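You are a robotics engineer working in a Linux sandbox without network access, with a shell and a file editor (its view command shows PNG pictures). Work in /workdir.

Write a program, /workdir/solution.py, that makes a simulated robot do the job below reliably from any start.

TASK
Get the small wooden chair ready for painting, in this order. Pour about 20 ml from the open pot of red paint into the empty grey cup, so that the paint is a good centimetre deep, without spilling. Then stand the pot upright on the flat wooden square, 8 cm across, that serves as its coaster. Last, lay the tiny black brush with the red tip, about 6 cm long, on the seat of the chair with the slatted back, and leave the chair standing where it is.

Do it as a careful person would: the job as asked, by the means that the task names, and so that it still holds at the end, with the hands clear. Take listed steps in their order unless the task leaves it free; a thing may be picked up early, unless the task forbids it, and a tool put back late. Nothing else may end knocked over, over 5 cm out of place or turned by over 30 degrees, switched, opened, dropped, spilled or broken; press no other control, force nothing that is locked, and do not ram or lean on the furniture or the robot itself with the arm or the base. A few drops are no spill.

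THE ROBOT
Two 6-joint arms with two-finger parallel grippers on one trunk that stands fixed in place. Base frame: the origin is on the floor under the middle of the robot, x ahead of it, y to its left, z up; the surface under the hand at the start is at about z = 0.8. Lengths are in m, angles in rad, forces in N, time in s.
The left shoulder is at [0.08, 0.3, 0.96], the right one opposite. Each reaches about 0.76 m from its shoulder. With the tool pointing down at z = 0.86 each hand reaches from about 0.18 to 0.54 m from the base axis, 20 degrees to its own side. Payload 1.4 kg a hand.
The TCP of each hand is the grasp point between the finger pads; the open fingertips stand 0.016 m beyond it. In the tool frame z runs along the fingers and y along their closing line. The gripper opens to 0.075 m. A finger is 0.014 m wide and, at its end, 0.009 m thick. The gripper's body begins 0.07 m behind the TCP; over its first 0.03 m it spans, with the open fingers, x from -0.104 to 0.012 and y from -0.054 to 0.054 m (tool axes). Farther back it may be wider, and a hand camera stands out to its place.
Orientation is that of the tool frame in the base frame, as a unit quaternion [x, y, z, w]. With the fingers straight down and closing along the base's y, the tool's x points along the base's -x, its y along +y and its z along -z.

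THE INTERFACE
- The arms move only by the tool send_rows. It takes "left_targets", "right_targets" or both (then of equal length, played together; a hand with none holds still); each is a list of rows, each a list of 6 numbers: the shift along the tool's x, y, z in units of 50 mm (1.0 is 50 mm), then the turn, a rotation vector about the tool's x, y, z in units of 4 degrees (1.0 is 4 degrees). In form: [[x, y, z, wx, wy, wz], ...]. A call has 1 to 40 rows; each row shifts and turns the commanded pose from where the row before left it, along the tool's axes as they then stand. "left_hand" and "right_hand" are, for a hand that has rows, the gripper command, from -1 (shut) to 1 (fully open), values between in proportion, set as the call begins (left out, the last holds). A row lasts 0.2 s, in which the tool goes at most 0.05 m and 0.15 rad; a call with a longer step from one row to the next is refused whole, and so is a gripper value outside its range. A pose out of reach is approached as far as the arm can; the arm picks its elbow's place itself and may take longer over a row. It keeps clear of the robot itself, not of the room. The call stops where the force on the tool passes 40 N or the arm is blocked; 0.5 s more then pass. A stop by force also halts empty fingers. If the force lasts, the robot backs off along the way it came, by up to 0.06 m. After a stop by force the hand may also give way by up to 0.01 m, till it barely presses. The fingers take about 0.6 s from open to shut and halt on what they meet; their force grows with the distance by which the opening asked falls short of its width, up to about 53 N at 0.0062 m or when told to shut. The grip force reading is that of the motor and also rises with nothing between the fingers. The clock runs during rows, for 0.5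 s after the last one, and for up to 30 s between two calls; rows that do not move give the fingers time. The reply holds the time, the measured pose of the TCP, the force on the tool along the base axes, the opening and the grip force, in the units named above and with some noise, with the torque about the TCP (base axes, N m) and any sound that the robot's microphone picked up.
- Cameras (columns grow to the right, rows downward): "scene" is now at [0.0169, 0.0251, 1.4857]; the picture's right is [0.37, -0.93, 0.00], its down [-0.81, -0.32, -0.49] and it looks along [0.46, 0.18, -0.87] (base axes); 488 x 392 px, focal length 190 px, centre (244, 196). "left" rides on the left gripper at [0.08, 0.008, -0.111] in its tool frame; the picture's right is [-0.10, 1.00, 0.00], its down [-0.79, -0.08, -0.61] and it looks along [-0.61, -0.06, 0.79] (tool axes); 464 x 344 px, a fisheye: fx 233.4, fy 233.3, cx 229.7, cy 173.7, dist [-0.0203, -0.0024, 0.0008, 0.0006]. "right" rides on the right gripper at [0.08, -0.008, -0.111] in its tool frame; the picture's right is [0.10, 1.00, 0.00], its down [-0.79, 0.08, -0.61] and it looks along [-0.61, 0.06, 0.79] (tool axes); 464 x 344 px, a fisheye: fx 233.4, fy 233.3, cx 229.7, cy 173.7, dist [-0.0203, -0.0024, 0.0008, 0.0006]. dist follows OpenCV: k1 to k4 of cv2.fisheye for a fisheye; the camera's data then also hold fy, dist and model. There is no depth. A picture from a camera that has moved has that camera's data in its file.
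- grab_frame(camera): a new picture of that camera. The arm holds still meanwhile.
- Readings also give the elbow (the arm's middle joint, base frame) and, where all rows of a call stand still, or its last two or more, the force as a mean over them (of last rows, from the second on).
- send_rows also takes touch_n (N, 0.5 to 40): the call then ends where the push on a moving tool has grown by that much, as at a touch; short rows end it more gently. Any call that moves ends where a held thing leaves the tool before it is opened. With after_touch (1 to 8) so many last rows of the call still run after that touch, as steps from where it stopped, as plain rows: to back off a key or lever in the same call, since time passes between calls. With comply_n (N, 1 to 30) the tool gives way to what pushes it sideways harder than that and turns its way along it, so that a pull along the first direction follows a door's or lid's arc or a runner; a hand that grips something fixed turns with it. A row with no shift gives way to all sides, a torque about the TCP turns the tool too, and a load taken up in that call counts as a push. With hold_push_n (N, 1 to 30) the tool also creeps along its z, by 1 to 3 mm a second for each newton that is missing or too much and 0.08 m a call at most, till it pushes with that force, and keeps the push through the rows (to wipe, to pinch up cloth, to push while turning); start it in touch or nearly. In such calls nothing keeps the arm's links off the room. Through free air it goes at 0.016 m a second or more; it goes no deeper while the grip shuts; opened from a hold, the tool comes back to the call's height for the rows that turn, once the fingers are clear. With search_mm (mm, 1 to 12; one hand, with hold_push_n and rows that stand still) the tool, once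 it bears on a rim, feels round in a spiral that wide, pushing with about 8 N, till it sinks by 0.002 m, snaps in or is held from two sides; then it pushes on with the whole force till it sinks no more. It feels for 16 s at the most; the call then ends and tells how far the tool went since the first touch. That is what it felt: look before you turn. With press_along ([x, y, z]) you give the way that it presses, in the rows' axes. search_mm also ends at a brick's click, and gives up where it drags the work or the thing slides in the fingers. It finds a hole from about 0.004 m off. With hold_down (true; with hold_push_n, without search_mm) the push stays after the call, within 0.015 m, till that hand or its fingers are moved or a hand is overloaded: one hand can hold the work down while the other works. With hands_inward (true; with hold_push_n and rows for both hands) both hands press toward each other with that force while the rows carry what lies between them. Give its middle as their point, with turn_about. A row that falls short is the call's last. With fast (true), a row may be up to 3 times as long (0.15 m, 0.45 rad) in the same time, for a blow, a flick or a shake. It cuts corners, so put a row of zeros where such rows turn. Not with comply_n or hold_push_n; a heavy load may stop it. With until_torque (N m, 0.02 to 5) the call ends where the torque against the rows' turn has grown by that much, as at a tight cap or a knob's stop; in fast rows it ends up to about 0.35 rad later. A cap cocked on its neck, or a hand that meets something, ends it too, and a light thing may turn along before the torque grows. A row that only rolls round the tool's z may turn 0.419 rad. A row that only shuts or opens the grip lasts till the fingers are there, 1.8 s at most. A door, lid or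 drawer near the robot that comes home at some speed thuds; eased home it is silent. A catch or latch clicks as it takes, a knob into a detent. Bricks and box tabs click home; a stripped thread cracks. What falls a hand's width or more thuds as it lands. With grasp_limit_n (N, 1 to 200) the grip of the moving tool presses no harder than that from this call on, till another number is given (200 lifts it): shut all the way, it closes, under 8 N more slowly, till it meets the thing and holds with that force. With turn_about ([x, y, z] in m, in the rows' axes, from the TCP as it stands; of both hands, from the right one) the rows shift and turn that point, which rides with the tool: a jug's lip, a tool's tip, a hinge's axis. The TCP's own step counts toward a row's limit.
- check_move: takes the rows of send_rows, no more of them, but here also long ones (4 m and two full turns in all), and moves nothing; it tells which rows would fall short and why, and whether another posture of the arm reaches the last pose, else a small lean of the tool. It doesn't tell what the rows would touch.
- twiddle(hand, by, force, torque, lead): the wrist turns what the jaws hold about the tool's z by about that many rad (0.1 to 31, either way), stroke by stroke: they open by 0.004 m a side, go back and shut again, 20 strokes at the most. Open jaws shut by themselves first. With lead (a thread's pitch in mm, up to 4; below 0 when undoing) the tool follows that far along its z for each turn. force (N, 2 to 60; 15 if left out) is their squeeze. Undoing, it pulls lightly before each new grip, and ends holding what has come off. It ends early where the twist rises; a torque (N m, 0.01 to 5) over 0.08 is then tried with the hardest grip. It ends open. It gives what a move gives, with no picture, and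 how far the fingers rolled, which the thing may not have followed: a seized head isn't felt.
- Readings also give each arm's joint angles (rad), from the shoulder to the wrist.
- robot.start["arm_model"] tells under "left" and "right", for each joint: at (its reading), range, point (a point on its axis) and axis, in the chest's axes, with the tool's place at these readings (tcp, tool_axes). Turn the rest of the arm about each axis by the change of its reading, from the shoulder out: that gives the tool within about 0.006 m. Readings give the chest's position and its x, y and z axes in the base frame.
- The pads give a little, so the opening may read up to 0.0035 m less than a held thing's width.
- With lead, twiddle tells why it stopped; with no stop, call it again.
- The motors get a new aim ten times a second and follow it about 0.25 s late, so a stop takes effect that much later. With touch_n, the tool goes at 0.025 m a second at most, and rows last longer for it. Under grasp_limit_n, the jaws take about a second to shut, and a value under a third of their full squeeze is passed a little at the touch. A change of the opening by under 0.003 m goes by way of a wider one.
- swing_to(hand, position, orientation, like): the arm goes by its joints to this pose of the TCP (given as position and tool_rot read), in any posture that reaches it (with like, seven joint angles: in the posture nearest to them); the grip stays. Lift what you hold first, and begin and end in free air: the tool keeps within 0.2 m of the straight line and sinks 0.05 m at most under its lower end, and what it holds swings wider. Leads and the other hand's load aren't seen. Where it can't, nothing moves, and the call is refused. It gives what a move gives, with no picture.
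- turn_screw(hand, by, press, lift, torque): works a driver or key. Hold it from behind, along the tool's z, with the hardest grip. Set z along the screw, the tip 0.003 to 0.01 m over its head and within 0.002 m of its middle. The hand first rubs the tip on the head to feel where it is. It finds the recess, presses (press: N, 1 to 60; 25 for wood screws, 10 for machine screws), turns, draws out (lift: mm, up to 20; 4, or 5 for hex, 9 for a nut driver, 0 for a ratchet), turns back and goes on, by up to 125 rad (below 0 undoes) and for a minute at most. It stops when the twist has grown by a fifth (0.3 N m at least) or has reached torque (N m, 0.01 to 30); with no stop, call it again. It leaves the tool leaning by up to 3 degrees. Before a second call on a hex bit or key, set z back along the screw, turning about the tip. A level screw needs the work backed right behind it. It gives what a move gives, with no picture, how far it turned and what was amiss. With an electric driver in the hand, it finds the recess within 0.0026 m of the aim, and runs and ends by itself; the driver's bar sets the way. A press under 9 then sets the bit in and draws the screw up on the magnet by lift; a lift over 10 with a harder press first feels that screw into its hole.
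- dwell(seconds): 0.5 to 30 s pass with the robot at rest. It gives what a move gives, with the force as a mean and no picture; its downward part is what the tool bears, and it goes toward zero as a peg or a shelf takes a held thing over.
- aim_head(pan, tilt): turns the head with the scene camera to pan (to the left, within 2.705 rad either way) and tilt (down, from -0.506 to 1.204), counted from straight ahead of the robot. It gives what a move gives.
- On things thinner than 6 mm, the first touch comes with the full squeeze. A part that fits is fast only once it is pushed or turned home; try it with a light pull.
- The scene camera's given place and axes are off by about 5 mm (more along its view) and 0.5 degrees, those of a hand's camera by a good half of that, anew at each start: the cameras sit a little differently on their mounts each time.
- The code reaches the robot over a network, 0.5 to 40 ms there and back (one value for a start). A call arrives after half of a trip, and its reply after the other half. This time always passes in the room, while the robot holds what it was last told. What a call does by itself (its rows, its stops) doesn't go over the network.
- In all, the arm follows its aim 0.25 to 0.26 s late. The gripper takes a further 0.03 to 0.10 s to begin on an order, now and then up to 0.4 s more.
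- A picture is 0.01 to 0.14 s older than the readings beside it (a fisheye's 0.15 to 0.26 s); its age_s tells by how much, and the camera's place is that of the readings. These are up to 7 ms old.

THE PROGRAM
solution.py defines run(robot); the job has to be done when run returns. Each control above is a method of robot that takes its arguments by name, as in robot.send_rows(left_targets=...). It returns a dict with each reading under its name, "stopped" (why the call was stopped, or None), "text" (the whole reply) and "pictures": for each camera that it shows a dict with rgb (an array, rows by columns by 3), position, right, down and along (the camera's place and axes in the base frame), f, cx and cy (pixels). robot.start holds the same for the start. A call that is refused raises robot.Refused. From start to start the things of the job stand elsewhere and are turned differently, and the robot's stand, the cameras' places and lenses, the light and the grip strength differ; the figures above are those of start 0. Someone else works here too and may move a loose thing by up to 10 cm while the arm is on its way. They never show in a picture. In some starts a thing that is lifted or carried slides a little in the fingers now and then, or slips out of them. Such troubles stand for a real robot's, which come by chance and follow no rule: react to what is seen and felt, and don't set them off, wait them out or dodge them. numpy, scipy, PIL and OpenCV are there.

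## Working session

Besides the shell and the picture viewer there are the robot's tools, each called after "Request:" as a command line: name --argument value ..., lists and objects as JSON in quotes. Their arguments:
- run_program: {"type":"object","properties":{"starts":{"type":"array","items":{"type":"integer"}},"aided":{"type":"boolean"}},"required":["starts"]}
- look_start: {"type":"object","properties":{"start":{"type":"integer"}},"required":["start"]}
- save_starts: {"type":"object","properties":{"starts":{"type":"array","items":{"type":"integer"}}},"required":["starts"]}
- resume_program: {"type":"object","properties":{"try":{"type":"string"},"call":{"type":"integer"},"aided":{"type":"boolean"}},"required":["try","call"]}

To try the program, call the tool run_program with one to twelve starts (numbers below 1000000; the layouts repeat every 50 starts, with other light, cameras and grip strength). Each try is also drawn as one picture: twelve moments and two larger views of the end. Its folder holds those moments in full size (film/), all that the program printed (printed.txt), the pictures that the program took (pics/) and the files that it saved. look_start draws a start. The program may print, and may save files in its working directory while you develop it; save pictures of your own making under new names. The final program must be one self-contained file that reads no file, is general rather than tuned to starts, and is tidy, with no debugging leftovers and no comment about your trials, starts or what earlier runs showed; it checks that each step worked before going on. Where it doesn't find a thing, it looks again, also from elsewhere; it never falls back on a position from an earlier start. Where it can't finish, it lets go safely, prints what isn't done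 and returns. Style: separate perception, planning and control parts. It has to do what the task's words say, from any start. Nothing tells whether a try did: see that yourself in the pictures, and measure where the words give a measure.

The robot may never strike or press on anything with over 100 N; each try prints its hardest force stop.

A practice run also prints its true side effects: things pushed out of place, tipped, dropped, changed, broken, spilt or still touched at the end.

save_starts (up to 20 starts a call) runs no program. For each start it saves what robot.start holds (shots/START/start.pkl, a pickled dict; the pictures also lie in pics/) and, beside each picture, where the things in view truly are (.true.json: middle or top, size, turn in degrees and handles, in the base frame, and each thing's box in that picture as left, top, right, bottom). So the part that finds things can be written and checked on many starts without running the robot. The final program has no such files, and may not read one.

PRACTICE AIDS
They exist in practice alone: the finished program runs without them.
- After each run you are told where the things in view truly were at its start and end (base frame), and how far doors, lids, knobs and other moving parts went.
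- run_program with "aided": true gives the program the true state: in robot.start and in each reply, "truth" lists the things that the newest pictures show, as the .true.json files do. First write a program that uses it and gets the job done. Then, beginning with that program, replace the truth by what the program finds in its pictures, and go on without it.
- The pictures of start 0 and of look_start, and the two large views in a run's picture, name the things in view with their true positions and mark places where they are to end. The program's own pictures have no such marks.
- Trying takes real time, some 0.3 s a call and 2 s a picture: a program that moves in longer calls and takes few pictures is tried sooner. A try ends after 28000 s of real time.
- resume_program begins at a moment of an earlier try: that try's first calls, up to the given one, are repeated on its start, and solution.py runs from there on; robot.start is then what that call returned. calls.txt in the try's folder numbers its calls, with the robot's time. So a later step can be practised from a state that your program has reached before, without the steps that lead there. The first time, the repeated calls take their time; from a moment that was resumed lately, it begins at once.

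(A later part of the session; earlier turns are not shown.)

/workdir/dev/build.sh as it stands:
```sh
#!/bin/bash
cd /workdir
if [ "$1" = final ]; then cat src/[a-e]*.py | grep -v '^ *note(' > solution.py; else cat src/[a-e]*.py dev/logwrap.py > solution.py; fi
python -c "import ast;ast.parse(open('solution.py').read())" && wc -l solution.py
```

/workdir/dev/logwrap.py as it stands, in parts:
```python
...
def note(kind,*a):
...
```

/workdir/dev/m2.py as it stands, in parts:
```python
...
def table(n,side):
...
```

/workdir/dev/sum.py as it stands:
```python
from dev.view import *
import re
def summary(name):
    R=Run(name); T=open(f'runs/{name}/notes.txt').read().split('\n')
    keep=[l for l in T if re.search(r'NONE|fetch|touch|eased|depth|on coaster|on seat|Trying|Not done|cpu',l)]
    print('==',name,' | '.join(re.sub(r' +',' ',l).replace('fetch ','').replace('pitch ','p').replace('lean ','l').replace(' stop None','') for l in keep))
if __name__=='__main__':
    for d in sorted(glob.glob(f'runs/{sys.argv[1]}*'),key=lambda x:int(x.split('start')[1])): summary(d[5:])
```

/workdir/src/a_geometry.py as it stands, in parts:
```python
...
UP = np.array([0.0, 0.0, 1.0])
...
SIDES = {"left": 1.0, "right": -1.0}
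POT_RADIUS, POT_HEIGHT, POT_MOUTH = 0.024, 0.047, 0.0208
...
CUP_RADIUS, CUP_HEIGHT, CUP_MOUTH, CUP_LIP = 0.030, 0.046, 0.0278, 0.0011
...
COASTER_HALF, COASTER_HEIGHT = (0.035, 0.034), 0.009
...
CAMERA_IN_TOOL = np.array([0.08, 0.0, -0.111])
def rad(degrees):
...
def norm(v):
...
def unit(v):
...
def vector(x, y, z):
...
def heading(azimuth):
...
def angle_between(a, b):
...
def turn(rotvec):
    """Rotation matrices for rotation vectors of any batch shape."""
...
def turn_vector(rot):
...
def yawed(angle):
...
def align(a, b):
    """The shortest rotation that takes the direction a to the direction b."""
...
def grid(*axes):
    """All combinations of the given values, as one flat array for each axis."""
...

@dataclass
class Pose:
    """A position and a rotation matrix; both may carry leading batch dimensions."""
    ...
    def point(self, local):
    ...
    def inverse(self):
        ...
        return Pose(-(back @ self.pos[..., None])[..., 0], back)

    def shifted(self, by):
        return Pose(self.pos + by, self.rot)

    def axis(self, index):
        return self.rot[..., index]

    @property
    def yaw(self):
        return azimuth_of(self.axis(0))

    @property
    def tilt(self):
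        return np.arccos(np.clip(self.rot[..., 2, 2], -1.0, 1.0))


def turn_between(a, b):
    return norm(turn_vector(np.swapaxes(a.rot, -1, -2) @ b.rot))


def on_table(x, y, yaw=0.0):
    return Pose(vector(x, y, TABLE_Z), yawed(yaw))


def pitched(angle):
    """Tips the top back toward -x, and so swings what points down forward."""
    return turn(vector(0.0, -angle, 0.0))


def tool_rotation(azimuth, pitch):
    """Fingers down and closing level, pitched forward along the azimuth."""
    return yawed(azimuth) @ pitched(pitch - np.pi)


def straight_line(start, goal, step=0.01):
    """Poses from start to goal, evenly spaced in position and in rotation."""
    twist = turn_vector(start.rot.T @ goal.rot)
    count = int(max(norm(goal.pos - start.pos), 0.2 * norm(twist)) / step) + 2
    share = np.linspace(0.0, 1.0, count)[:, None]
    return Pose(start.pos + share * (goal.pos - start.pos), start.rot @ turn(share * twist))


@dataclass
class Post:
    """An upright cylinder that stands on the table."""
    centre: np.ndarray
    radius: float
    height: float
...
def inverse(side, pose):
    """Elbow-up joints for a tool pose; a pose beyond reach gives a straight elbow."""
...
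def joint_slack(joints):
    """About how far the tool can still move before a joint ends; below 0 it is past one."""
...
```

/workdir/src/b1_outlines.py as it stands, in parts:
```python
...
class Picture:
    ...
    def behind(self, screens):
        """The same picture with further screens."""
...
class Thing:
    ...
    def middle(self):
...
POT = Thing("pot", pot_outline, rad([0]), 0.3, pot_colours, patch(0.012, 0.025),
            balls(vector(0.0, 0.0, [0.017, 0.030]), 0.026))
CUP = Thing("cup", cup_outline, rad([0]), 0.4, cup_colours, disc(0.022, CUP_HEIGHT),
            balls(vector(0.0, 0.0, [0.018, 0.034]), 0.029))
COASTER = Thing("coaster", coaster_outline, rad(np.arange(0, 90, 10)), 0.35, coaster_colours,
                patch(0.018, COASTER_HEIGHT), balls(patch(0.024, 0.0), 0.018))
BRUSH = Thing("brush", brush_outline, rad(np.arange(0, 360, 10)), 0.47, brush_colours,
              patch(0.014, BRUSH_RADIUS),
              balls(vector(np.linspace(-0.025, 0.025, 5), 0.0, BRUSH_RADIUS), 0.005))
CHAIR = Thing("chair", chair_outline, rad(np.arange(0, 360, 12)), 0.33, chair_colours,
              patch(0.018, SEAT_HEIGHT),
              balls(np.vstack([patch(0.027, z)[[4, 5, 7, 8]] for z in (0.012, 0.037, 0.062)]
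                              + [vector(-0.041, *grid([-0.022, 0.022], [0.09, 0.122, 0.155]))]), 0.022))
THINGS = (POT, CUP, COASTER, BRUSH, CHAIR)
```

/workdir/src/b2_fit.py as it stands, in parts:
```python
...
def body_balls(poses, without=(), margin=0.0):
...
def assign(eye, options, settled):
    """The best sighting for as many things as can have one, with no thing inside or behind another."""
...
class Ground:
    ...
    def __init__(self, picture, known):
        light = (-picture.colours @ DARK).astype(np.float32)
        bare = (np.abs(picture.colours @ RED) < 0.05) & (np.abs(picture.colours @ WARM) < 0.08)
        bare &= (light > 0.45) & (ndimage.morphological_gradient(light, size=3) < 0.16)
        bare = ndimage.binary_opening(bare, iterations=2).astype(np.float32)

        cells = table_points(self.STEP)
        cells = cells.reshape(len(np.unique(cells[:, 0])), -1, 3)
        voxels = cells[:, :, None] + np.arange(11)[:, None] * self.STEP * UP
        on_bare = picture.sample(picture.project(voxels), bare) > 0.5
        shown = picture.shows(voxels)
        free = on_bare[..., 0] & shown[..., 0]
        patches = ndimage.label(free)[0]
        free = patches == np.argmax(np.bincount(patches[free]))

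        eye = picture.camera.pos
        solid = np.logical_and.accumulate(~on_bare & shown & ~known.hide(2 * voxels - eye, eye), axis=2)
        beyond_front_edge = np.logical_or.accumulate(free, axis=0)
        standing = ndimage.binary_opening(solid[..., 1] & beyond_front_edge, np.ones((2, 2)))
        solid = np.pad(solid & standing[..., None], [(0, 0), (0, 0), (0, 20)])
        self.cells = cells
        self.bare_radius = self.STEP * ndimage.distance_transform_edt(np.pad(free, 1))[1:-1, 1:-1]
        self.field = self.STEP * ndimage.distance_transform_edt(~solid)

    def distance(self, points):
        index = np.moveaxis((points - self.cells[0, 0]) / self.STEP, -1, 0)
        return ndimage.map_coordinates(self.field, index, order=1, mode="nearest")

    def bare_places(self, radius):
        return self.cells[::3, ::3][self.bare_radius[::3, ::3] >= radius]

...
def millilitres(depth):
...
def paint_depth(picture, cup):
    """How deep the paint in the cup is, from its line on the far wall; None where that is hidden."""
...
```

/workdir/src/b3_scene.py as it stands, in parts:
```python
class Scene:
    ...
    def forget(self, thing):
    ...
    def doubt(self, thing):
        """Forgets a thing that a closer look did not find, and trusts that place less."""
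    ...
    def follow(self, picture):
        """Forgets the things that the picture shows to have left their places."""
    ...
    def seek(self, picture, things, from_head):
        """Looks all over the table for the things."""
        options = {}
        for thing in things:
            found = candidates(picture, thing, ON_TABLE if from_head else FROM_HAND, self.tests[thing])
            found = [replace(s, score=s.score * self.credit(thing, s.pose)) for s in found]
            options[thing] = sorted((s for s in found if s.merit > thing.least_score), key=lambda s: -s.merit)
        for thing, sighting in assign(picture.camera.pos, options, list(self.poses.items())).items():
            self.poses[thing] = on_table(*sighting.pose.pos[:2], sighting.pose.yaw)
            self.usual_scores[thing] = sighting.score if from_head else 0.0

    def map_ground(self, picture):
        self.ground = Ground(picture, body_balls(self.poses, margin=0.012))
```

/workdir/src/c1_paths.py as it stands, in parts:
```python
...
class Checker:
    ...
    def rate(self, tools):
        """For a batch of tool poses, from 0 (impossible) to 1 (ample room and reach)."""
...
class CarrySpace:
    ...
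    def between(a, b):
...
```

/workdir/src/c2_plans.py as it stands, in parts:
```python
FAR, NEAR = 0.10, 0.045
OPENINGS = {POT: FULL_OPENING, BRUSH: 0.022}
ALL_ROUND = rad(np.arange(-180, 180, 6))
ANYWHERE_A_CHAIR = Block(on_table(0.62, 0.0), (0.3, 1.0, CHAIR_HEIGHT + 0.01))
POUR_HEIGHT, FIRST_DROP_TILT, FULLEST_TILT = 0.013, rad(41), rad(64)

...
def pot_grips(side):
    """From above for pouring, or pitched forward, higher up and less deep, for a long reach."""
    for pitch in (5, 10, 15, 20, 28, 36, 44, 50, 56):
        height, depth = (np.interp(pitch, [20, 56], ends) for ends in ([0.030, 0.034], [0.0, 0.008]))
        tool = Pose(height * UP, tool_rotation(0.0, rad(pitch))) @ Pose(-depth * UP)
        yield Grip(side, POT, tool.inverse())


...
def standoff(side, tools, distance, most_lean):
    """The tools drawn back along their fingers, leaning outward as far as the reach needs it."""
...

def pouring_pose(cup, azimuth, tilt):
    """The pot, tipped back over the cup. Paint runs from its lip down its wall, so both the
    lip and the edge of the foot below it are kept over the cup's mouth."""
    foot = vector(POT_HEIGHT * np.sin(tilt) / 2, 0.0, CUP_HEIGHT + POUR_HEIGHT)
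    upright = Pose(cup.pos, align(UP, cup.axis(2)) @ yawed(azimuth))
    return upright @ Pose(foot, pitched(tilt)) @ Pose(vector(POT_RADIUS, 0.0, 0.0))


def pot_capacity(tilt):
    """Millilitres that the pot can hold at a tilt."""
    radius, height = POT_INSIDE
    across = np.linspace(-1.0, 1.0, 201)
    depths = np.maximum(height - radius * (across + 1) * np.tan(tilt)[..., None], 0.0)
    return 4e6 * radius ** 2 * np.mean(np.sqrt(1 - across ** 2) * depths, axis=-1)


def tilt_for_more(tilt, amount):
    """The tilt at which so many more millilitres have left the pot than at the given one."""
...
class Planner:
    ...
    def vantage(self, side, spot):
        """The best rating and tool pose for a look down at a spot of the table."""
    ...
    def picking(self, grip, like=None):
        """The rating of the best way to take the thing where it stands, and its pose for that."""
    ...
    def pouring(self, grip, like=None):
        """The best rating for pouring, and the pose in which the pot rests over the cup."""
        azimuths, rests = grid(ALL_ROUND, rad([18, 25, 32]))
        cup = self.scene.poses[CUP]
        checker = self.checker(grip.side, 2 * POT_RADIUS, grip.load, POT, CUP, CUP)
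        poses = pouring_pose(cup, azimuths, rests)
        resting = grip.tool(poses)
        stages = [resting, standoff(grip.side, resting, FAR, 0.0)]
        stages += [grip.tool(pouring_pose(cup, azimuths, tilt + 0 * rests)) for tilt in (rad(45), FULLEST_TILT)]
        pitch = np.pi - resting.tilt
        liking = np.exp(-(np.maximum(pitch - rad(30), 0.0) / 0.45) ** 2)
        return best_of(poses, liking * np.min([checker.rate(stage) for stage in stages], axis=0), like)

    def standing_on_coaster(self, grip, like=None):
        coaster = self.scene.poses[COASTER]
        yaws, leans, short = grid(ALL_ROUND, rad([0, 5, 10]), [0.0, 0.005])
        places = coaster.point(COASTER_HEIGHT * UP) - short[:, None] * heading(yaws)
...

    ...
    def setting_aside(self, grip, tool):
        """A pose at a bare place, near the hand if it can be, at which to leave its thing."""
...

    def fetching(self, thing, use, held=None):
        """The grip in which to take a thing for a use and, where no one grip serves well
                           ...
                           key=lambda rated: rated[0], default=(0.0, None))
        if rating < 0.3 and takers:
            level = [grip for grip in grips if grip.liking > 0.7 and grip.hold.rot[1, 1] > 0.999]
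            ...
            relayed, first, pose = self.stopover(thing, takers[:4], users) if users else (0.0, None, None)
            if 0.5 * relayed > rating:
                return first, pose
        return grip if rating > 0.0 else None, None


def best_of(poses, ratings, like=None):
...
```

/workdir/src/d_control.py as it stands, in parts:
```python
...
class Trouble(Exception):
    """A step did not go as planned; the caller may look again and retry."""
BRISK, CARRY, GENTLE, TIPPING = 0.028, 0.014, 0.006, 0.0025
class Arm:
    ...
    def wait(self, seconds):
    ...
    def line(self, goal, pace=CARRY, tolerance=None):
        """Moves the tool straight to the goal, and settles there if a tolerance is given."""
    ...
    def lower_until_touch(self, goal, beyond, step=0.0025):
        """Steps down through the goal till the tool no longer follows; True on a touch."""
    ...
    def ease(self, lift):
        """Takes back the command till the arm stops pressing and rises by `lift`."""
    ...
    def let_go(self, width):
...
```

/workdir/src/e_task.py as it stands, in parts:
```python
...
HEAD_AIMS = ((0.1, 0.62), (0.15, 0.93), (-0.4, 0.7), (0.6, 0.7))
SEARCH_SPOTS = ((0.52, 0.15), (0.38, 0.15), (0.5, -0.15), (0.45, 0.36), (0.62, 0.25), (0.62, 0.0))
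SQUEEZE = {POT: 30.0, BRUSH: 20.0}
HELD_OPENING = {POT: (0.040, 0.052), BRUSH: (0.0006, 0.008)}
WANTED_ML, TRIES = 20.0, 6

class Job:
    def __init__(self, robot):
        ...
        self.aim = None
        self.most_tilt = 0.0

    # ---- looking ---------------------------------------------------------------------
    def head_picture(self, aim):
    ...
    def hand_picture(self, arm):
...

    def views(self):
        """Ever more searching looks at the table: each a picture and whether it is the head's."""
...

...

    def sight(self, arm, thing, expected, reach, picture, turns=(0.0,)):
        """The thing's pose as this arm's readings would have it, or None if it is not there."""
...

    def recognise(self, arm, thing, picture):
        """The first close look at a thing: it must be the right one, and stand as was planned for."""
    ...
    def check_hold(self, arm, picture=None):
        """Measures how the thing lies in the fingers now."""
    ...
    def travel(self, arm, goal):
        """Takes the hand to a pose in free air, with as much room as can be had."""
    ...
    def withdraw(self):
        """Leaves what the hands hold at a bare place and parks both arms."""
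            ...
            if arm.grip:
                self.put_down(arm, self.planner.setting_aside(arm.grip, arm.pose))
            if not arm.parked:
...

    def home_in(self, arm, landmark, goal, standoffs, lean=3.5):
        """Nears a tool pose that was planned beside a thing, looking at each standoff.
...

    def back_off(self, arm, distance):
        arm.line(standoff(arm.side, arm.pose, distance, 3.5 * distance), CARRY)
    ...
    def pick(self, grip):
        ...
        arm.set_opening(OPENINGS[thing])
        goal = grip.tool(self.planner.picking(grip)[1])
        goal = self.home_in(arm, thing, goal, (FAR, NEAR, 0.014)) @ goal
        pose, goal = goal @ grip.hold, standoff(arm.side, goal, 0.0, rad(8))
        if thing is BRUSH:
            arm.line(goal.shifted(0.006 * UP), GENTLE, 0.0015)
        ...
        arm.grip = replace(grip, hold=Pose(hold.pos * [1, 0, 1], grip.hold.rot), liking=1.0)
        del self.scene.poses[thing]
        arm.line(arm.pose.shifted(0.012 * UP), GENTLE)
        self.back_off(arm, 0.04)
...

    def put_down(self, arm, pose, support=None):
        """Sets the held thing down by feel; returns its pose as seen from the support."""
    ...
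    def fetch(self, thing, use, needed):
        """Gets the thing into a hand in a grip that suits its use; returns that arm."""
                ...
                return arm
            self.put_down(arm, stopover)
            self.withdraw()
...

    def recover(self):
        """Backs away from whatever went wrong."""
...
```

```bash
cd /workdir && cat > /tmp/e3.py <<'E'
import sys; sys.path.insert(0,'/workdir')
from dev.ed import *
between('a_geometry.py','def straight_line','@dataclass\nclass Post','''def blend(start, goal, share):
    """The pose, or the poses, so large a share of the way from start to goal."""
    share = np.asarray(share)[..., None]
    return Pose(start.pos + share * (goal.pos - start.pos),
                start.rot @ turn(share * turn_vector(start.rot.T @ goal.rot)))


def straight_line(start, goal, step=0.01):
    count = int(max(norm(goal.pos - start.pos), 0.2 * turn_between(start, goal)) / step) + 2
    return blend(start, goal, np.linspace(0.0, 1.0, count))


''')
sub('c2_plans.py','for pitch in (5, 10, 15, 20, 28, 36, 44, 50, 56):','for pitch in (5, 10, 15, 20, 25, 30, 36, 44, 50, 56):')
sub('c2_plans.py','POUR_HEIGHT, FIRST_DROP_TILT, FULLEST_TILT = 0.013, rad(41), rad(64)','POUR_HEIGHT, LOWEST_CAMERA = 0.013, 0.04\nFIRST_DROP_TILT, FULLEST_TILT = rad(41), rad(64)')
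between('c2_plans.py','def pouring_pose','def pot_capacity','''def pouring_pose(grip, cup, azimuth, tilt):
    """The pot, tipped back over the cup. Paint runs from its lip down its wall, so both the
    lip and the edge of the foot below it are kept over the cup's mouth. The pot is held
    higher while nothing runs, and where the hand's camera would come near the table."""
    height = CUP_HEIGHT + POUR_HEIGHT + np.interp(tilt, [rad(30), FIRST_DROP_TILT], [0.012, 0.0])
    pot = Pose(vector(POT_HEIGHT * np.sin(tilt) / 2, 0.0, height), pitched(tilt))
    pot = pot @ Pose(vector(POT_RADIUS, 0.0, 0.0))
    lift = np.maximum(LOWEST_CAMERA - grip.tool(pot).point(CAMERA_IN_TOOL)[..., 2:], 0.0)
    return Pose(cup.pos, align(UP, cup.axis(2)) @ yawed(azimuth)) @ pot.shifted(lift * UP)


''')
between('c2_plans.py','        poses = pouring_pose(cup','    def standing_on','''        poses = pouring_pose(grip, cup, azimuths, rests)
        resting = grip.tool(poses)
        stages = [resting, standoff(grip.side, resting, FAR, 0.0)]
        stages += [grip.tool(pouring_pose(grip, cup, azimuths, tilt + 0 * rests))
                   for tilt in (FIRST_DROP_TILT, FULLEST_TILT)]
        pitch = np.pi - resting.tilt
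        liking = np.exp(-(np.maximum(pitch - rad(30), 0.0) / 0.55) ** 2)
        return best_of(poses, liking * np.min([checker.rate(stage) for stage in stages], axis=0), like)

    def looking_into_cup(self, grip, like):
        """A pose of the pot beside the cup from which the hand's camera sees the paint in there."""
        azimuths, pitches, distances = grid(ALL_ROUND, rad([20, 30, 40]), [0.16, 0.2, 0.24, 0.28])
        eyes = self.scene.poses[CUP].pos + distances[:, None] * unit(1.15 * UP - heading(azimuths))
        tools = Pose(eyes + CUP_HEIGHT * UP, tool_rotation(azimuths, pitches)) @ Pose(-CAMERA_IN_TOOL)
        checker = self.checker(grip.side, 2 * POT_RADIUS, grip.load, landmark=CUP)
        return best_of(tools @ grip.hold, checker.rate(tools) * np.exp(-distances / 0.3), like)

''')
between('b3_scene.py','        for thing, sighting in assign','    def map_ground','''        eye = picture.camera.pos
        for thing, sighting in assign(eye, options, list(self.poses.items())).items():
            self.poses[thing] = on_table(*sighting.pose.pos[:2], sighting.pose.yaw)
            self.usual_scores[thing] = sighting.score if from_head else 0.0
        if POT in things and self.off_coaster() < COASTER_HALF[0]:
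            ray = eye - self.poses[POT].pos
            self.poses[POT] = self.poses[POT].shifted(COASTER_HEIGHT * ray / ray[2])

    def off_coaster(self):
        """How far the pot stands from the coaster's middle."""
        if POT not in self.poses or COASTER not in self.poses:
            return np.inf
        return norm((self.poses[POT].pos - self.poses[COASTER].pos)[:2])

''')
# ---- job
sub('e_task.py','''SEARCH_SPOTS = ((0.52, 0.15), (0.38, 0.15), (0.5, -0.15), (0.45, 0.36), (0.62, 0.25), (0.62, 0.0))''',
'''SEARCH_SPOTS = ((0.52, 0.15), (0.38, 0.15), (0.5, -0.15), (0.45, 0.36), (0.62, 0.25), (0.62, 0.0))''')
sub('e_task.py','WANTED_ML, TRIES = 20.0, 6','WANTED_ML, LEAST_ML, TRIES = 20.0, 15.0, 8')
sub('e_task.py','''        self.most_tilt = 0.0
''','''        self.most_tilt, self.surplus = FIRST_DROP_TILT, None
''')
between('e_task.py','    def views','    def sight','''    def missing(self, things=THINGS):
        held = [arm.grip.thing for arm in self.arms.values() if arm.grip]
        return [thing for thing in things if thing not in self.scene.poses and thing not in held]

    def look_down(self, spot):
        """Seeks the missing things with a hand's camera from above a spot of the table."""
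        rating, tool, side = max(((*self.planner.vantage(side, spot), side) for side in SIDES),
                                 key=lambda option: option[0])
        if rating > 0.1:
            self.travel(self.arms[side], tool)
            picture = self.hand_picture(self.arms[side])
            self.withdraw()
            self.scene.seek(picture, self.missing(), from_head=False)

    def survey(self, *needed):
        """Brings the scene up to date, looking again and from elsewhere for the needed things."""
        needed += (CHAIR,)
        for aim in HEAD_AIMS[:1] + HEAD_AIMS:
            picture = self.head_picture(aim)
            if aim == HEAD_AIMS[0]:
                self.scene.follow(picture)
            self.scene.seek(picture, self.missing(), from_head=True)
            if aim == HEAD_AIMS[0] and all(arm.parked for arm in self.arms.values()):
                self.scene.map_ground(picture)
            note("scene", self.scene.poses)
            if not self.missing(needed):
                return
            self.withdraw()
        for spot in SEARCH_SPOTS:
            sought = self.missing()
            self.look_down(spot)
            for thing in sought:
                if thing in self.scene.poses and norm(self.scene.poses[thing].pos[:2] - spot) > 0.1:
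                    self.look_down(self.scene.forget(thing).pos[:2])
            note("scene", self.scene.poses)
            if not self.missing(needed):
                return
        self.scene.doubted.clear()
        raise Trouble(f"the {self.missing(needed)[0].name} is nowhere to be seen")

''')
between('e_task.py','    def home_in','    def back_off','''    def correct(self, arm, landmark, first):
        """Looks at a thing and notes the correction from planned poses to this arm's readings."""
        planned, corrections = self.scene.poses[landmark], self.scene.corrections[landmark]
        picture = self.hand_picture(arm)
        if arm.grip:
            self.check_hold(arm, picture)
        if first:
            seen = self.recognise(arm, landmark, picture)
        else:
            seen = self.sight(arm, landmark, corrections[arm.side] @ planned, 0.012, picture)
        if seen is None:
            (self.scene.doubt if first else self.scene.forget)(landmark)
            raise Trouble(f"the {landmark.name} is not where it was expected")
        corrections[arm.side] = seen @ planned.inverse()
        return corrections[arm.side]

    def home_in(self, grip, landmark, plan, standoffs, lean=3.5):
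        """Nears the pose that the plan chooses at a thing, looking at each standoff, and plans
        anew after the first look. Returns the pose and its correction."""
        def above(distance):
            return standoff(arm.side, correction @ grip.tool(pose), distance, lean * max(distance, 0.03))

        arm = self.arms[grip.side]
        pose, correction = plan(grip)[1], Pose(np.zeros(3))
        for _ in range(3):
            self.travel(arm, above(FAR))
            correction = self.correct(arm, landmark, first=True)
            earlier, (rating, pose) = pose, plan(grip, pose)
            note("replan", rating, np.degrees(turn_between(earlier, pose)))
            if rating == 0.0:
                raise Trouble(f"the {arm.side} arm cannot reach the {landmark.name} like this")
            if turn_between(earlier, pose) < rad(20):
                break
        for distance in standoffs:
            arm.line(above(distance), CARRY if distance >= NEAR else GENTLE)
            correction = self.correct(arm, landmark, first=False)
        return pose, correction

''')
sub('e_task.py','''        goal = grip.tool(self.planner.picking(grip)[1])
        goal = self.home_in(arm, thing, goal, (FAR, NEAR, 0.014)) @ goal
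        pose, goal = goal @ grip.hold, standoff(arm.side, goal, 0.0, rad(8))
''','''        pose, correction = self.home_in(grip, thing, self.planner.picking, (NEAR, 0.014))
        pose = correction @ pose
        goal = standoff(arm.side, grip.tool(pose), 0.0, rad(8))
''')
sub('e_task.py','''        del self.scene.poses[thing]
''','''        self.scene.forget(thing)
''')
between('e_task.py','    def put_down','    def fetch','''    def put_down(self, arm, pose, correction, doubt):
        """Sets the held thing down by feel, from as much above as its height is in doubt.
        Returns the pose in which it is then seen, from the pose in which it was meant to be."""
        grip = arm.grip
        goal = standoff(arm.side, grip.tool(correction @ pose), 0.0, rad(8))
        arm.line(goal.shifted(doubt * UP), GENTLE, 0.0015)
        if not arm.lower_until_touch(goal, doubt + 0.012):
            raise Trouble(f"the {grip.thing.name} met nothing to rest on")
        note("touch", (arm.pose.pos - goal.pos) * 1000)
        left_at = arm.pose @ grip.hold
        arm.ease(0.001)
        note("eased", (arm.pose.pos - goal.pos) * 1000)
        arm.let_go(min(OPENINGS[grip.thing], arm.opening + 0.014 if grip.thing is BRUSH else 1.0))
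        self.scene.poses[grip.thing] = Pose(pose.pos, yawed(pose.yaw))
        self.back_off(arm, NEAR)
        expected = Pose(left_at.pos, correction.rot @ yawed(pose.yaw))
        seen = self.sight(arm, grip.thing, expected, 0.016, self.hand_picture(arm))
        self.back_off(arm, FAR - NEAR)
        if seen is None:
            self.scene.forget(grip.thing)
            raise Trouble(f"the {grip.thing.name} is not where it was put down")
        return seen

    def put_on_table(self, arm, pose):
        self.travel(arm, standoff(arm.side, arm.grip.tool(pose), 0.07, 0.25))
        self.put_down(arm, pose, Pose(np.zeros(3)), 0.024)

    def put_on(self, thing, support, plan):
        """Fetches a thing and puts it on another; returns its pose as seen from that."""
        arm = self.fetch(thing, plan, support)
        pose, correction = self.home_in(arm.grip, support, plan, (NEAR, 0.02))
        seen = self.put_down(arm, pose, correction, 0.007)
        return (correction @ self.scene.poses[support]).inverse() @ seen

''')
sub('e_task.py','''        Returns the pose in which it is then seen, from the pose in which it was meant to be."""''','''        Returns the pose in which it is then seen."""''')
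sub('e_task.py','self.put_down(arm, self.planner.setting_aside(arm.grip, arm.pose))','self.put_on_table(arm, self.planner.setting_aside(arm.grip, arm.pose))')
sub('e_task.py','self.put_down(arm, stopover)','self.put_on_table(arm, stopover)')
between('e_task.py','    def tip','    def recover','''    @property
    def poured(self):
        """Millilitres in the cup: what the pot cannot hold at its greatest tilt so far, plus
        what the paint's depth has shown to be in there beyond that."""
        return pot_capacity(FIRST_DROP_TILT) - pot_capacity(self.most_tilt) + (self.surplus or 0.0)

    def tip(self, arm, cup, azimuth, goal):
        """Tips the pot over the cup, in stages between which both are sighted anew."""
        tilt = angle_between((arm.pose @ arm.grip.hold).axis(2), cup.axis(2))
        while True:
            stage = min(goal, max(tilt + rad(6), rad(35)))
            poses = pouring_pose(arm.grip, cup, azimuth, np.linspace(tilt, stage, 12)[1:])
            path = inverse(arm.side, arm.grip.tool(poses))
            reached = np.logical_and.accumulate(joint_slack(path) > 0.001)
            arm.follow(path[reached], TIPPING if stage > rad(38) else GENTLE)
            picture = self.hand_picture(arm)
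            self.check_hold(arm, picture)
            if angle_between(picture.camera.pos - cup.point(CUP.middle), cup.axis(2)) < rad(76):
                cup = blend(cup, self.sight(arm, CUP, cup, 0.01, picture) or cup, 0.5)
            tilt = angle_between((arm.pose @ arm.grip.hold).axis(2), cup.axis(2))
            self.most_tilt = max(self.most_tilt, tilt)
            note("tilt", np.degrees([stage, tilt]))
            if stage == goal or not reached[-1]:
                return cup

    def gauge(self, arm, cup, reach):
        """Checks the amount poured against the paint's depth; False where that is hidden.
        The depth is the rougher measure, so a small difference counts only in part."""
        picture = self.hand_picture(arm)
        cup = self.sight(arm, CUP, cup, reach, picture)
        depth = cup and paint_depth(picture.behind(body_balls({POT: arm.pose @ arm.grip.hold})), cup)
        if depth is not None:
            self.surplus = 0.0
            difference = millilitres(depth) - self.poured
            self.surplus = difference - np.clip(0.65 * difference, -3.5, 3.5)
        note("depth", np.degrees(self.most_tilt), self.poured, depth and millilitres(depth))
        return depth is not None

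    # ---- the three steps -------------------------------------------------------------

    def pour(self):
        arm = self.fetch(POT, self.planner.pouring, CUP)
        resting, correction = self.home_in(arm.grip, CUP, self.planner.pouring, (NEAR, 0.0), lean=0.0)
        cup, gauged = correction @ self.scene.poses[CUP], False
        self.scene.tests[CUP] = used_cup_colours
        for _ in range(4):
            if self.poured > WANTED_ML - 1.5 or self.most_tilt > FULLEST_TILT:
                break
            more = min(WANTED_ML - self.poured, 0.65 * WANTED_ML)
            goal = min(tilt_for_more(self.most_tilt, more), FULLEST_TILT + rad(3))
            cup = self.tip(arm, cup, resting.yaw, goal)
            arm.wait(5.0)
            cup = self.tip(arm, cup, resting.yaw, resting.tilt)
            arm.wait(4.0)
            gauged = self.gauge(arm, cup, 0.008)
        arm.wait(20.0)
        arm.line(standoff(arm.side, arm.pose, NEAR, 0.0), GENTLE)
        rating, beside = self.planner.looking_into_cup(arm.grip, resting)
        if not gauged and rating > 0.0:
            self.travel(arm, correction @ arm.grip.tool(beside))
            self.gauge(arm, cup, 0.02)
        if self.poured < LEAST_ML and self.most_tilt < FULLEST_TILT:
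            raise Trouble("there is too little paint in the cup")

    def stand_pot(self):
        self.survey(POT, COASTER)
        if self.scene.off_coaster() > 0.008:
            seen = self.put_on(POT, COASTER, self.planner.standing_on_coaster)
            note("on coaster", seen.pos * 1000, np.degrees(seen.tilt))
            if np.abs(seen.pos[:2]).max() > 0.012:
                self.scene.forget(POT)
                raise Trouble("the pot stands over the coaster's edge")

    def lay_brush(self):
        seen = self.put_on(BRUSH, CHAIR, self.planner.laying_on_seat)
        note("on seat", seen.pos * 1000, np.degrees(seen.yaw))
        if np.abs(seen.pos[:2]).max() > 0.022:
            self.scene.poses[BRUSH] = self.scene.poses[CHAIR] @ seen
            raise Trouble("the brush lies at the seat's edge")

''')
sub('e_task.py','self.most_tilt, self.surplus = FIRST_DROP_TILT, None','self.most_tilt, self.surplus = FIRST_DROP_TILT, 0.0')
sub('e_task.py','(self.surplus or 0.0)','self.surplus')
E
python /tmp/e3.py && sed -i 's/touch|eased|depth/touch|depth/' dev/sum.py && export OMP_NUM_THREADS=1 OPENBLAS_NUM_THREADS=1; python -m dev.q1 1,7,10,13,14,15,16,17; dev/build.sh
```

```text
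1: pick r15 0.47 use 0.48 sl10 az,rest -19 18 r0.562 | stop(0.47,-0.06) pick r44 0.95 use 0.98 sl63 || pick l41/l8 0.01 use 0.59 sl107 5s
7: pick r44 0.88 stop(0.44,0.18) pick l5 0.99 use 0.69 sl16 az,rest -0 32 r0.582 | stop(0.44,0.18) pick r44 0.95 use 0.98 sl110 || pick l30/l0 0.80 use 0.51 sl40 5s
10: pick r15 0.99 use 0.36 sl10 az,rest -17 32 r0.626 | use 0.81 sl22 || pick l0/l0 0.96 use 0.53 sl43 2s
13: pick r10 0.99 use 0.64 sl19 az,rest 17 32 r0.595 | use 0.63 sl26 || pick l0/l0 0.96 use 0.51 sl50 2s
14: pick l36 0.91 use 0.19 sl20 az,rest 36 18 r0.616 | stop(0.54,0.01) pick r44 0.95 use 0.95 sl38 || pick l41/l8 0.47 use 0.59 sl68 6s
15: pick r5 0.59 use 0.88 sl25 az,rest -3 25 r0.538 | stop(0.45,-0.08) pick l56 0.42 use 0.07 sl9 || pick l10/l0 0.92 use 0.54 sl54 4s
16: pick r5 0.90 use 0.87 sl28 az,rest 1 32 r0.569 | use 0.93 sl31 || pick l10/l0 0.94 use 0.54 sl67 2s
17: pick r25 0.99 use 0.21 sl8 az,rest -5 32 r0.673 | use 0.98 sl47 || pick l30/l0 0.80 use 0.57 sl40 3s
1857 solution.py
```

```bash
cd /workdir && cat > /tmp/e4.py <<'E'
import sys; sys.path.insert(0,'/workdir')
from dev.ed import *
sub('c2_plans.py','''        pitch = np.pi - resting.tilt
        liking = np.exp(-(np.maximum(pitch - rad(30), 0.0) / 0.55) ** 2)
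''','''        flatness = np.maximum([rad(150) - resting.tilt, rad(105) - stages[-1].tilt], 0.0)
        liking = np.exp(-(flatness[0] / 0.7) ** 2 - (flatness[1] / 0.45) ** 2)
''')
sub('c2_plans.py','if rating < 0.3 and takers','if rating < 0.4 and takers')
sub('c2_plans.py','if 0.5 * relayed > rating','if 0.7 * relayed > rating')
E
python /tmp/e4.py; export OMP_NUM_THREADS=1 OPENBLAS_NUM_THREADS=1; python -m dev.q1 1,4,10,12,13,14,15,17; dev/build.sh
```

```text
1: pick r15 0.47 stop(0.47,-0.15) pick r5 0.99 use 0.89 sl30 az,rest -19 32 r0.562 | stop(0.47,-0.09) pick r44 0.95 use 0.98 sl63 || pick l41/l8 0.01 use 0.59 sl107 6s
4: pick r5 0.68 use 0.88 sl48 az,rest -43 25 r0.494 | stop(0.50,-0.27) pick r50 0.83 use 0.49 sl24 || pick l40/l0 0.40 use 0.29 sl27 4s
10: pick r15 0.99 use 0.40 sl10 az,rest -17 32 r0.626 | use 0.81 sl22 || pick l0/l0 0.96 use 0.53 sl43 3s
12: pick l50 0.77 stop(0.50,-0.15) pick r5 0.98 use 0.91 sl60 az,rest -23 25 r0.496 | use 0.72 sl16 || pick l31/l-8 0.44 use 0.58 sl104 5s
13: pick r10 0.99 use 0.67 sl19 az,rest 17 32 r0.595 | use 0.63 sl26 || pick l0/l0 0.96 use 0.51 sl50 2s
14: pick r15 0.99 stop(0.42,-0.02) pick l15 0.99 use 0.40 sl13 az,rest 25 32 r0.616 | stop(0.45,0.07) pick r44 0.95 use 0.95 sl38 || pick l41/l8 0.47 use 0.59 sl68 9s
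15: pick r5 0.59 use 0.89 sl51 az,rest 20 32 r0.538 | stop(0.45,-0.08) pick l56 0.42 use 0.07 sl9 || pick l10/l0 0.92 use 0.54 sl54 4s
17: pick r25 0.99 use 0.20 sl8 az,rest -5 32 r0.673 | use 0.98 sl47 || pick l30/l0 0.80 use 0.57 sl40 3s
1857 solution.py
```

Request:
run_program --starts '[17,13,14,10]' --aided true

```text
start 17: the program ran to its end; ended at 382 s after 181 calls; force stops 0; side effects: none; picture: runs/011_start17/film.png
truly, at the start (base frame, m): pot of red paint middle [0.54, -0.147, 0.823], turned 134.0 degrees; paint mixing cup middle [0.646, 0.031, 0.823], turned 160.0 degrees; seat blank middle [0.595, -0.301, 0.804], turned -62.0 degrees; stubby brush middle [0.429, 0.052, 0.802], turned -36.0 degrees; small wooden chair middle [0.526, 0.257, 0.885], turned -49.0 degrees; rinsing glass middle [0.715, 0.305, 0.846], turned 180.0 degrees; lid of the green paint middle [0.72, 0.195, 0.845], turned 180.0 degrees; pot of green paint middle [0.72, 0.195, 0.823], turned 180.0 degrees
truly, at the end (base frame, m): pot of red paint middle [0.589, -0.295, 0.832], turned 70.0 degrees; paint mixing cup middle [0.646, 0.031, 0.823], turned 159.0 degrees; seat blank middle [0.596, -0.301, 0.804], turned -62.0 degrees; stubby brush middle [0.538, 0.275, 0.873], turned -45.0 degrees; small wooden chair middle [0.527, 0.258, 0.885], turned -49.0 degrees
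truly, parts that move: teach arm fore link turns from 0 (shut) to 100 (open) degrees: 0 at the start, 0 to 0 on the way, 0 at the end; teach arm hand turns from 0 (shut) to 110 (open) degrees: 0 at the start, 0 to 0 on the way, 0 at the end; teach arm upper link turns from 0 (shut) to 60 (open) degrees: -0 at the start, -0 to -0 on the way, -0 at the end

start 13: the program ran to its end; ended at 268 s after 122 calls; force stops 0; side effects: none; picture: runs/011_start13/film.png
truly, at the start (base frame, m): pot of red paint middle [0.453, -0.091, 0.823], turned -33.0 degrees; paint mixing cup middle [0.576, -0.003, 0.823], turned -65.0 degrees; seat blank middle [0.567, -0.215, 0.804], turned 6.0 degrees; stubby brush middle [0.428, 0.171, 0.802], turned 172.0 degrees; small wooden chair middle [0.509, 0.312, 0.885], turned 89.0 degrees; rinsing glass middle [0.715, 0.305, 0.846], turned 180.0 degrees; lid of the green paint middle [0.72, 0.195, 0.845], turned 180.0 degrees; pot of green paint middle [0.72, 0.195, 0.823], turned 180.0 degrees; model table middle [0.76, 0.425, 0.85], turned 172.0 degrees; lid of the red paint middle [0.75, 0.1, 0.806], turned -180.0 degrees; lid of the blue paint middle [0.8, 0.195, 0.845], turned 180.0 degrees; pot of blue paint middle [0.8, 0.195, 0.823], turned 180.0 degrees
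truly, at the end (base frame, m): pot of red paint middle [0.564, -0.216, 0.832], turned -9.0 degrees; paint mixing cup middle [0.554, 0.004, 0.823], turned -64.0 degrees; seat blank middle [0.568, -0.215, 0.804], turned 6.0 degrees; stubby brush middle [0.488, 0.311, 0.873], turned 83.0 degrees; small wooden chair middle [0.507, 0.312, 0.885], turned 89.0 degrees
truly, parts that move: teach arm fore link turns from 0 (shut) to 100 (open) degrees: 0 at the start, 0 to 0 on the way, 0 at the end; teach arm hand turns from 0 (shut) to 110 (open) degrees: 0 at the start, 0 to 0 on the way, 0 at the end; teach arm upper link turns from 0 (shut) to 60 (open) degrees: -0 at the start, -0 to -0 on the way, -0 at the end; teach arm swivel turns from 0 (shut) to -45 (open) degrees: -0 at the start, -0 to -0 on the way, -0 at the end
[24] Trying again: the cup is not where it was expected.
[26] Trying again: there is no way to bring the pot to the cup.

start 14: the program ran to its end; ended at 444 s after 214 calls; force stops 0; side effects: none; picture: runs/011_start14/film.png
truly, at the start (base frame, m): pot of red paint middle [0.495, -0.119, 0.823], turned 135.0 degrees; paint mixing cup middle [0.639, 0.091, 0.823], turned 57.0 degrees; seat blank middle [0.686, -0.279, 0.804], turned 140.0 degrees; stubby brush middle [0.518, 0.136, 0.802], turned 106.0 degrees; small wooden chair middle [0.629, 0.213, 0.885], turned 10.0 degrees; rinsing glass middle [0.715, 0.355, 0.846], turned 180.0 degrees; lid of the green paint middle [0.72, 0.245, 0.845], turned 180.0 degrees; pot of green paint middle [0.72, 0.245, 0.823], turned 180.0 degrees; lid of the red paint middle [0.75, 0.15, 0.806], turned -180.0 degrees; model table middle [0.76, 0.475, 0.85], turned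 172.0 degrees; lid of the blue paint middle [0.8, 0.245, 0.845], turned 180.0 degrees; pot of blue paint middle [0.8, 0.245, 0.823], turned 180.0 degrees
truly, at the end (base frame, m): pot of red paint middle [0.53, 0.385, 0.823], turned 22.0 degrees; paint mixing cup middle [0.639, 0.091, 0.823], turned 57.0 degrees; seat blank middle [0.686, -0.279, 0.804], turned 140.0 degrees; stubby brush middle [0.518, 0.136, 0.802], turned 106.0 degrees; small wooden chair middle [0.626, 0.229, 0.885], turned -4.0 degrees
truly, parts that move: teach arm fore link turns from 0 (shut) to 100 (open) degrees: 0 at the start, 0 to 0 on the way, 0 at the end; teach arm upper link turns from 0 (shut) to 60 (open) degrees: -0 at the start, -0 to -0 on the way, -0 at the end; teach arm hand turns from 0 (shut) to 110 (open) degrees: 0 at the start, 0 to 0 on the way, 0 at the end; teach arm swivel turns from 0 (shut) to -45 (open) degrees: -0 at the start, -0 to -0 on the way, -0 at the end
[57] Trying again: the cup is not where it was expected.
[65] Trying again: the cup is not where it was expected.
[69] Trying again: the cup is not where it was expected.
[75] Trying again: the cup is not where it was expected.
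[113] Trying again: the cup is not where it was expected.
[151] Trying again: the way leads out of the left arm's reach.
[189] Trying again: the cup is not where it was expected.
[193] Trying again: the cup is not where it was expected.
[214] Not done: pouring the paint; standing the pot on its coaster; laying the brush on the chair.

start 10: the program ran to its end; ended at 269 s after 112 calls; force stops 0; side effects: none; picture: runs/011_start10/film.png
truly, at the start (base frame, m): pot of red paint middle [0.453, -0.169, 0.823], turned 44.0 degrees; paint mixing cup middle [0.601, 0.014, 0.823], turned 120.0 degrees; seat blank middle [0.575, -0.281, 0.804], turned -126.0 degrees; stubby brush middle [0.482, 0.133, 0.802], turned -117.0 degrees; small wooden chair middle [0.43, 0.326, 0.885], turned -32.0 degrees; rinsing glass middle [0.665, 0.305, 0.846], turned 180.0 degrees; lid of the green paint middle [0.67, 0.195, 0.845], turned 180.0 degrees; pot of green paint middle [0.67, 0.195, 0.823], turned 180.0 degrees; model table middle [0.71, 0.425, 0.85], turned 172.0 degrees; lid of the blue paint middle [0.75, 0.195, 0.845], turned 180.0 degrees; pot of blue paint middle [0.75, 0.195, 0.823], turned 180.0 degrees; lid of the red paint middle [0.7, 0.1, 0.806], turned -180.0 degrees; red art brush middle [0.825, 0.265, 0.805], turned 3.0 degrees; blue art brush middle [0.83, 0.305, 0.805], turned -3.0 degrees; beeswax block middle [0.675, 0.64, 0.811], turned -85.0 degrees; model stool middle [0.88, 0.39, 0.837], turned -168.0 degrees
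truly, at the end (base frame, m): pot of red paint middle [0.579, -0.283, 0.832], turned -84.0 degrees; paint mixing cup middle [0.601, 0.014, 0.823], turned 120.0 degrees; seat blank middle [0.575, -0.281, 0.804], turned -126.0 degrees; stubby brush middle [0.441, 0.339, 0.873], turned 117.0 degrees; small wooden chair middle [0.43, 0.326, 0.885], turned -32.0 degrees
truly, parts that move: teach arm fore link turns from 0 (shut) to 100 (open) degrees: 0 at the start, 0 to 0 on the way, 0 at the end; teach arm upper link turns from 0 (shut) to 60 (open) degrees: -0 at the start, -0 to -0 on the way, -0 at the end; teach arm swivel turns from 0 (shut) to -45 (open) degrees: -0 at the start, -0 to -0 on the way, -0 at the end; teach arm hand turns from 0 (shut) to 110 (open) degrees: 0 at the start, 0 to 0 on the way, 0 at the end
```

```bash
cd /workdir && python -m dev.sum 011 | cut -c1-900; sed -n '/\[20\]/,/\[36\]/p' runs/011_start13/notes.txt | cut -c1-150; grep -E "cup|replan" runs/011_start14/notes.txt | grep -v scene | cut -c1-120 | head -40; grep scene runs/011_start14/notes.txt | cut -c1-150 | head -8
```

```text
== 011_start10 [6] pot right p15 l0 | [37] depth 56.5 17. 16.9 | [50] depth 60.3 20.3 19.8 | [54] pot right p6 l-0 | [66] touch [1.9,-0.6,6.8] | [71] on coaster [1.2,4.3,12.4] 2.8 | [74] brush left p20 l0 | [105] touch [1.2,0.6,-0.5] | [110] on seat [10.5,2.5,70.4] 60.1 | cpu 39
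== 011_start13 [6] pot right p10 l0 | [24] hold pot NONE w45.5 | [24] sight cup NONE w45.5 | [24] Trying again: the cup is not where it was expected. | [26] Trying again: there is no way to bring the pot to the cup. | [28] pot right p10 l-0 | [34] hold pot NONE w45.5 | [36] sight cup NONE w45.5 | [45] hold pot NONE w45.3 | [47] sight cup NONE w45.3 | [47] depth 52.9 13.4 None | [60] sight cup NONE w45.1 | [62] depth 60.1 20.4 None | [66] sight cup NONE w45.1 | [66] depth 60.1 20.4 None | [68] pot right p10 l-0 | [79] touch [0.9,1.1,1.8] | [84] on coaster [-0.9,-0.9,8.3] 3.9 | [87] brush left p0 l0 | [115] touch [-0.,0.2,3.4] | [120] on seat [12.1,-0.5,71.8] -96.6 | cpu 40
== 011_start14 [6] pot right p30 l0 stop [0.47,0.03,0.8] | [31] touch [1.8,1.2,0.2] | [39] pot left p15 l0 | [57] sight cup NONE w45.7 | [57] Trying again: the cup is not where it was expected. | [59] pot left p15 l0 | [65] sight cup NONE w45.7 | [65] Trying again: the cup is not where it was expected. | [67] pot left p14 l0 | [69] sight cup NONE w45.7 | [69] Trying again: the cup is not where it was expected. | [71] pot left p15 l0 | [75] sight cup NONE w45.7 | [75] Trying again: the cup is not where it was expected. | [91] touch [1.2,-0.2,8.6] | [99] pot left p15 l0 | [113] Trying again: the cup is not where it was expected. | [115] pot left p15 l0 stop [0.5,0.33,0.8] | [126] touch [0.4,0.6,7.2] | [134] pot left p10 l0 | [151] Trying again: the way leads out of the left arm's reach. | [153] pot left p9 l0 stop [0.47,0.09,0.8] | [163] touch [0.4,-0.1,8.4] | [171] pot left p15 l0 | [189]
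== 011_start17 [6] pot right p36 l0 stop [0.53,0.06,0.8] | [32] touch [2.3,1.5,2.7] | [40] pot left p20 l0 | [71] depth 52.4 14. 15.8 | [86] depth 58.9 21. 23.9 | [90] pot left p20 l-0 stop [0.47,0.12,0.8] | [102] touch [0.2,-0.9,3.6] | [110] pot right p36 l0 | [135] touch [1.7,0.6,-1.4] | [140] on coaster [1.7,-1.5,6.4] 3.4 | [143] brush left p30 l0 | [174] touch [-1.,-0.8,1.] | [179] on seat [15.5,-0.6,67.6] -85.1 | cpu 48
[20] hold pot 0.47 vis 0.89 d[-0.6,-0.2,0.1] r[0.1,0.1,0.1] w45.5
[20] sight cup 0.53 vis 0.82 d[-4.7,-20.3,-19.8] r[-1.5,5.6,0.] w45.5
[20] replan 0.6 12.
[22] hold pot 0.48 vis 0.88 d[0.5,-0.,0.] r[0.,-0.,0.] w45.5
[22] sight cup 0.63 vis 1.00 d[5.7,3.6,-0.4] r[-0.4,1.2,-0.] w45.5
[24] hold pot NONE w45.5
[24] sight cup NONE w45.5
[24] Trying again: the cup is not where it was expected.
[26] scene coaster[568.,-215.,7.] brush[422.,170.,175.] chair[496.,310.,178.] cup[513.,243.,-5.]
[26] Trying again: there is no way to bring the pot to the cup.
[28] scene coaster[568.,-215.,7.] brush[422.,170.,175.] chair[496.,310.,178.] cup[576.,-1.,-32.]
[28] fetch pot right pitch 10 lean -0 stop None
[30] hold pot 0.45 vis 0.89 d[-0.3,-0.1,-0.] r[0.,0.1,0.1] w45.5
[30] sight cup 0.83 vis 0.71 d[-5.7,-12.3,-29.6] r[0.1,3.9,-0.] w45.5
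[30] replan 0.7 0.
[32] hold pot 0.48 vis 0.88 d[-0.,0.,0.] r[-0.1,-0.2,-0.1] w45.5
[32] sight cup 0.79 vis 1.00 d[7.,5.8,6.2] r[0.8,1.1,-0.1] w45.5
[34] hold pot NONE w45.5
[34] sight cup 0.79 vis 0.81 d[-4.9,-6.1,-8.5] r[-1.8,1.9,0.2] w45.5
[36] hold pot 0.43 vis 0.89 d[-0.1,0.1,-0.2] r[-0.1,-0.,-0.] w45.5
[9] replan 1. 0.
[42] replan 1. 0.
[53] sight cup 0.49 vis 1.00 d[-8.8,-24.4,19.4] r[-1.5,-3.7,0.] w45.7
[53] replan 0.4 0.
[55] sight cup 0.43 vis 0.89 d[3.8,-2.,-7.2] r[0.3,-2.2,0.1] w45.7
[57] sight cup NONE w45.7
[57] Trying again: the cup is not where it was expected.
[61] sight cup 0.50 vis 1.00 d[2.3,27.1,21.1] r[-1.2,-3.8,-0.] w45.7
[61] replan 0.4 0.
[63] sight cup 0.47 vis 0.91 d[-3.5,2.9,-1.6] r[0.4,-0.6,0.] w45.7
[65] sight cup NONE w45.7
[65] Trying again: the cup is not where it was expected.
[69] sight cup NONE w45.7
[69] Trying again: the cup is not where it was expected.
[73] sight cup 0.47 vis 1.00 d[-10.8,-28.2,19.7] r[-1.4,-3.5,-0.] w45.7
[73] replan 0.4 0.
[75] sight cup NONE w45.7
[75] Trying again: the cup is not where it was expected.
[102] replan 1. 0.
[113] sight cup 0.64 vis 1.00 d[-5.1,-20.5,18.5] r[-0.5,-3.9,0.] w45.6
[113] Trying again: the cup is not where it was expected.
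[137] replan 1. 0.
[149] sight cup 0.52 vis 1.00 d[11.2,-6.7,30.1] r[2.,-2.2,-0.] w45.8
[149] replan 0.0867 6.
[151] sight cup 0.52 vis 1.00 d[1.9,-6.2,-5.] r[0.7,-1.1,-0.] w45.8
[174] replan 0.8 0.
[185] sight cup 0.54 vis 1.00 d[19.6,-16.6,20.] r[-1.7,-2.8,0.] w45.8
[185] replan 0.4 0.
[187] sight cup 0.45 vis 0.91 d[-1.8,5.1,-2.2] r[-0.8,-0.6,-0.] w45.8
[189] sight cup NONE w45.8
[189] Trying again: the cup is not where it was expected.
[193] sight cup NONE w45.8
[193] Trying again: the cup is not where it was expected.
[6] scene pot[511.,-109.,-6.] cup[654.,104.,-10.] coaster[701.,-266.,-40.] brush[532.,148.,106.] chair[635.,234.,23.]
[39] scene cup[654.,103.,-10.] coaster[701.,-266.,-40.] brush[532.,148.,106.] chair[643.,236.,21.] pot[478.,36.,36.]
[59] scene coaster[702.,-266.,-40.] brush[532.,146.,105.] chair[643.,236.,21.] cup[644.,52.,18.]
[67] scene coaster[702.,-266.,-40.] brush[531.,149.,106.] chair[643.,236.,21.] cup[647.,516.,53.]
[71] scene coaster[702.,-266.,-40.] brush[532.,148.,106.] chair[641.,237.,22.] cup[654.,104.,-7.]
[77] scene coaster[701.,-266.,-41.] brush[532.,148.,106.] chair[641.,237.,22.]
[99] scene coaster[702.,-266.,-40.] brush[531.,148.,106.] chair[644.,238.,21.] pot[450.,110.,-36.] cup[654.,104.,-10.]
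[115] scene coaster[702.,-266.,-41.] brush[531.,149.,106.] chair[644.,238.,21.] cup[622.,89.,9.]
```

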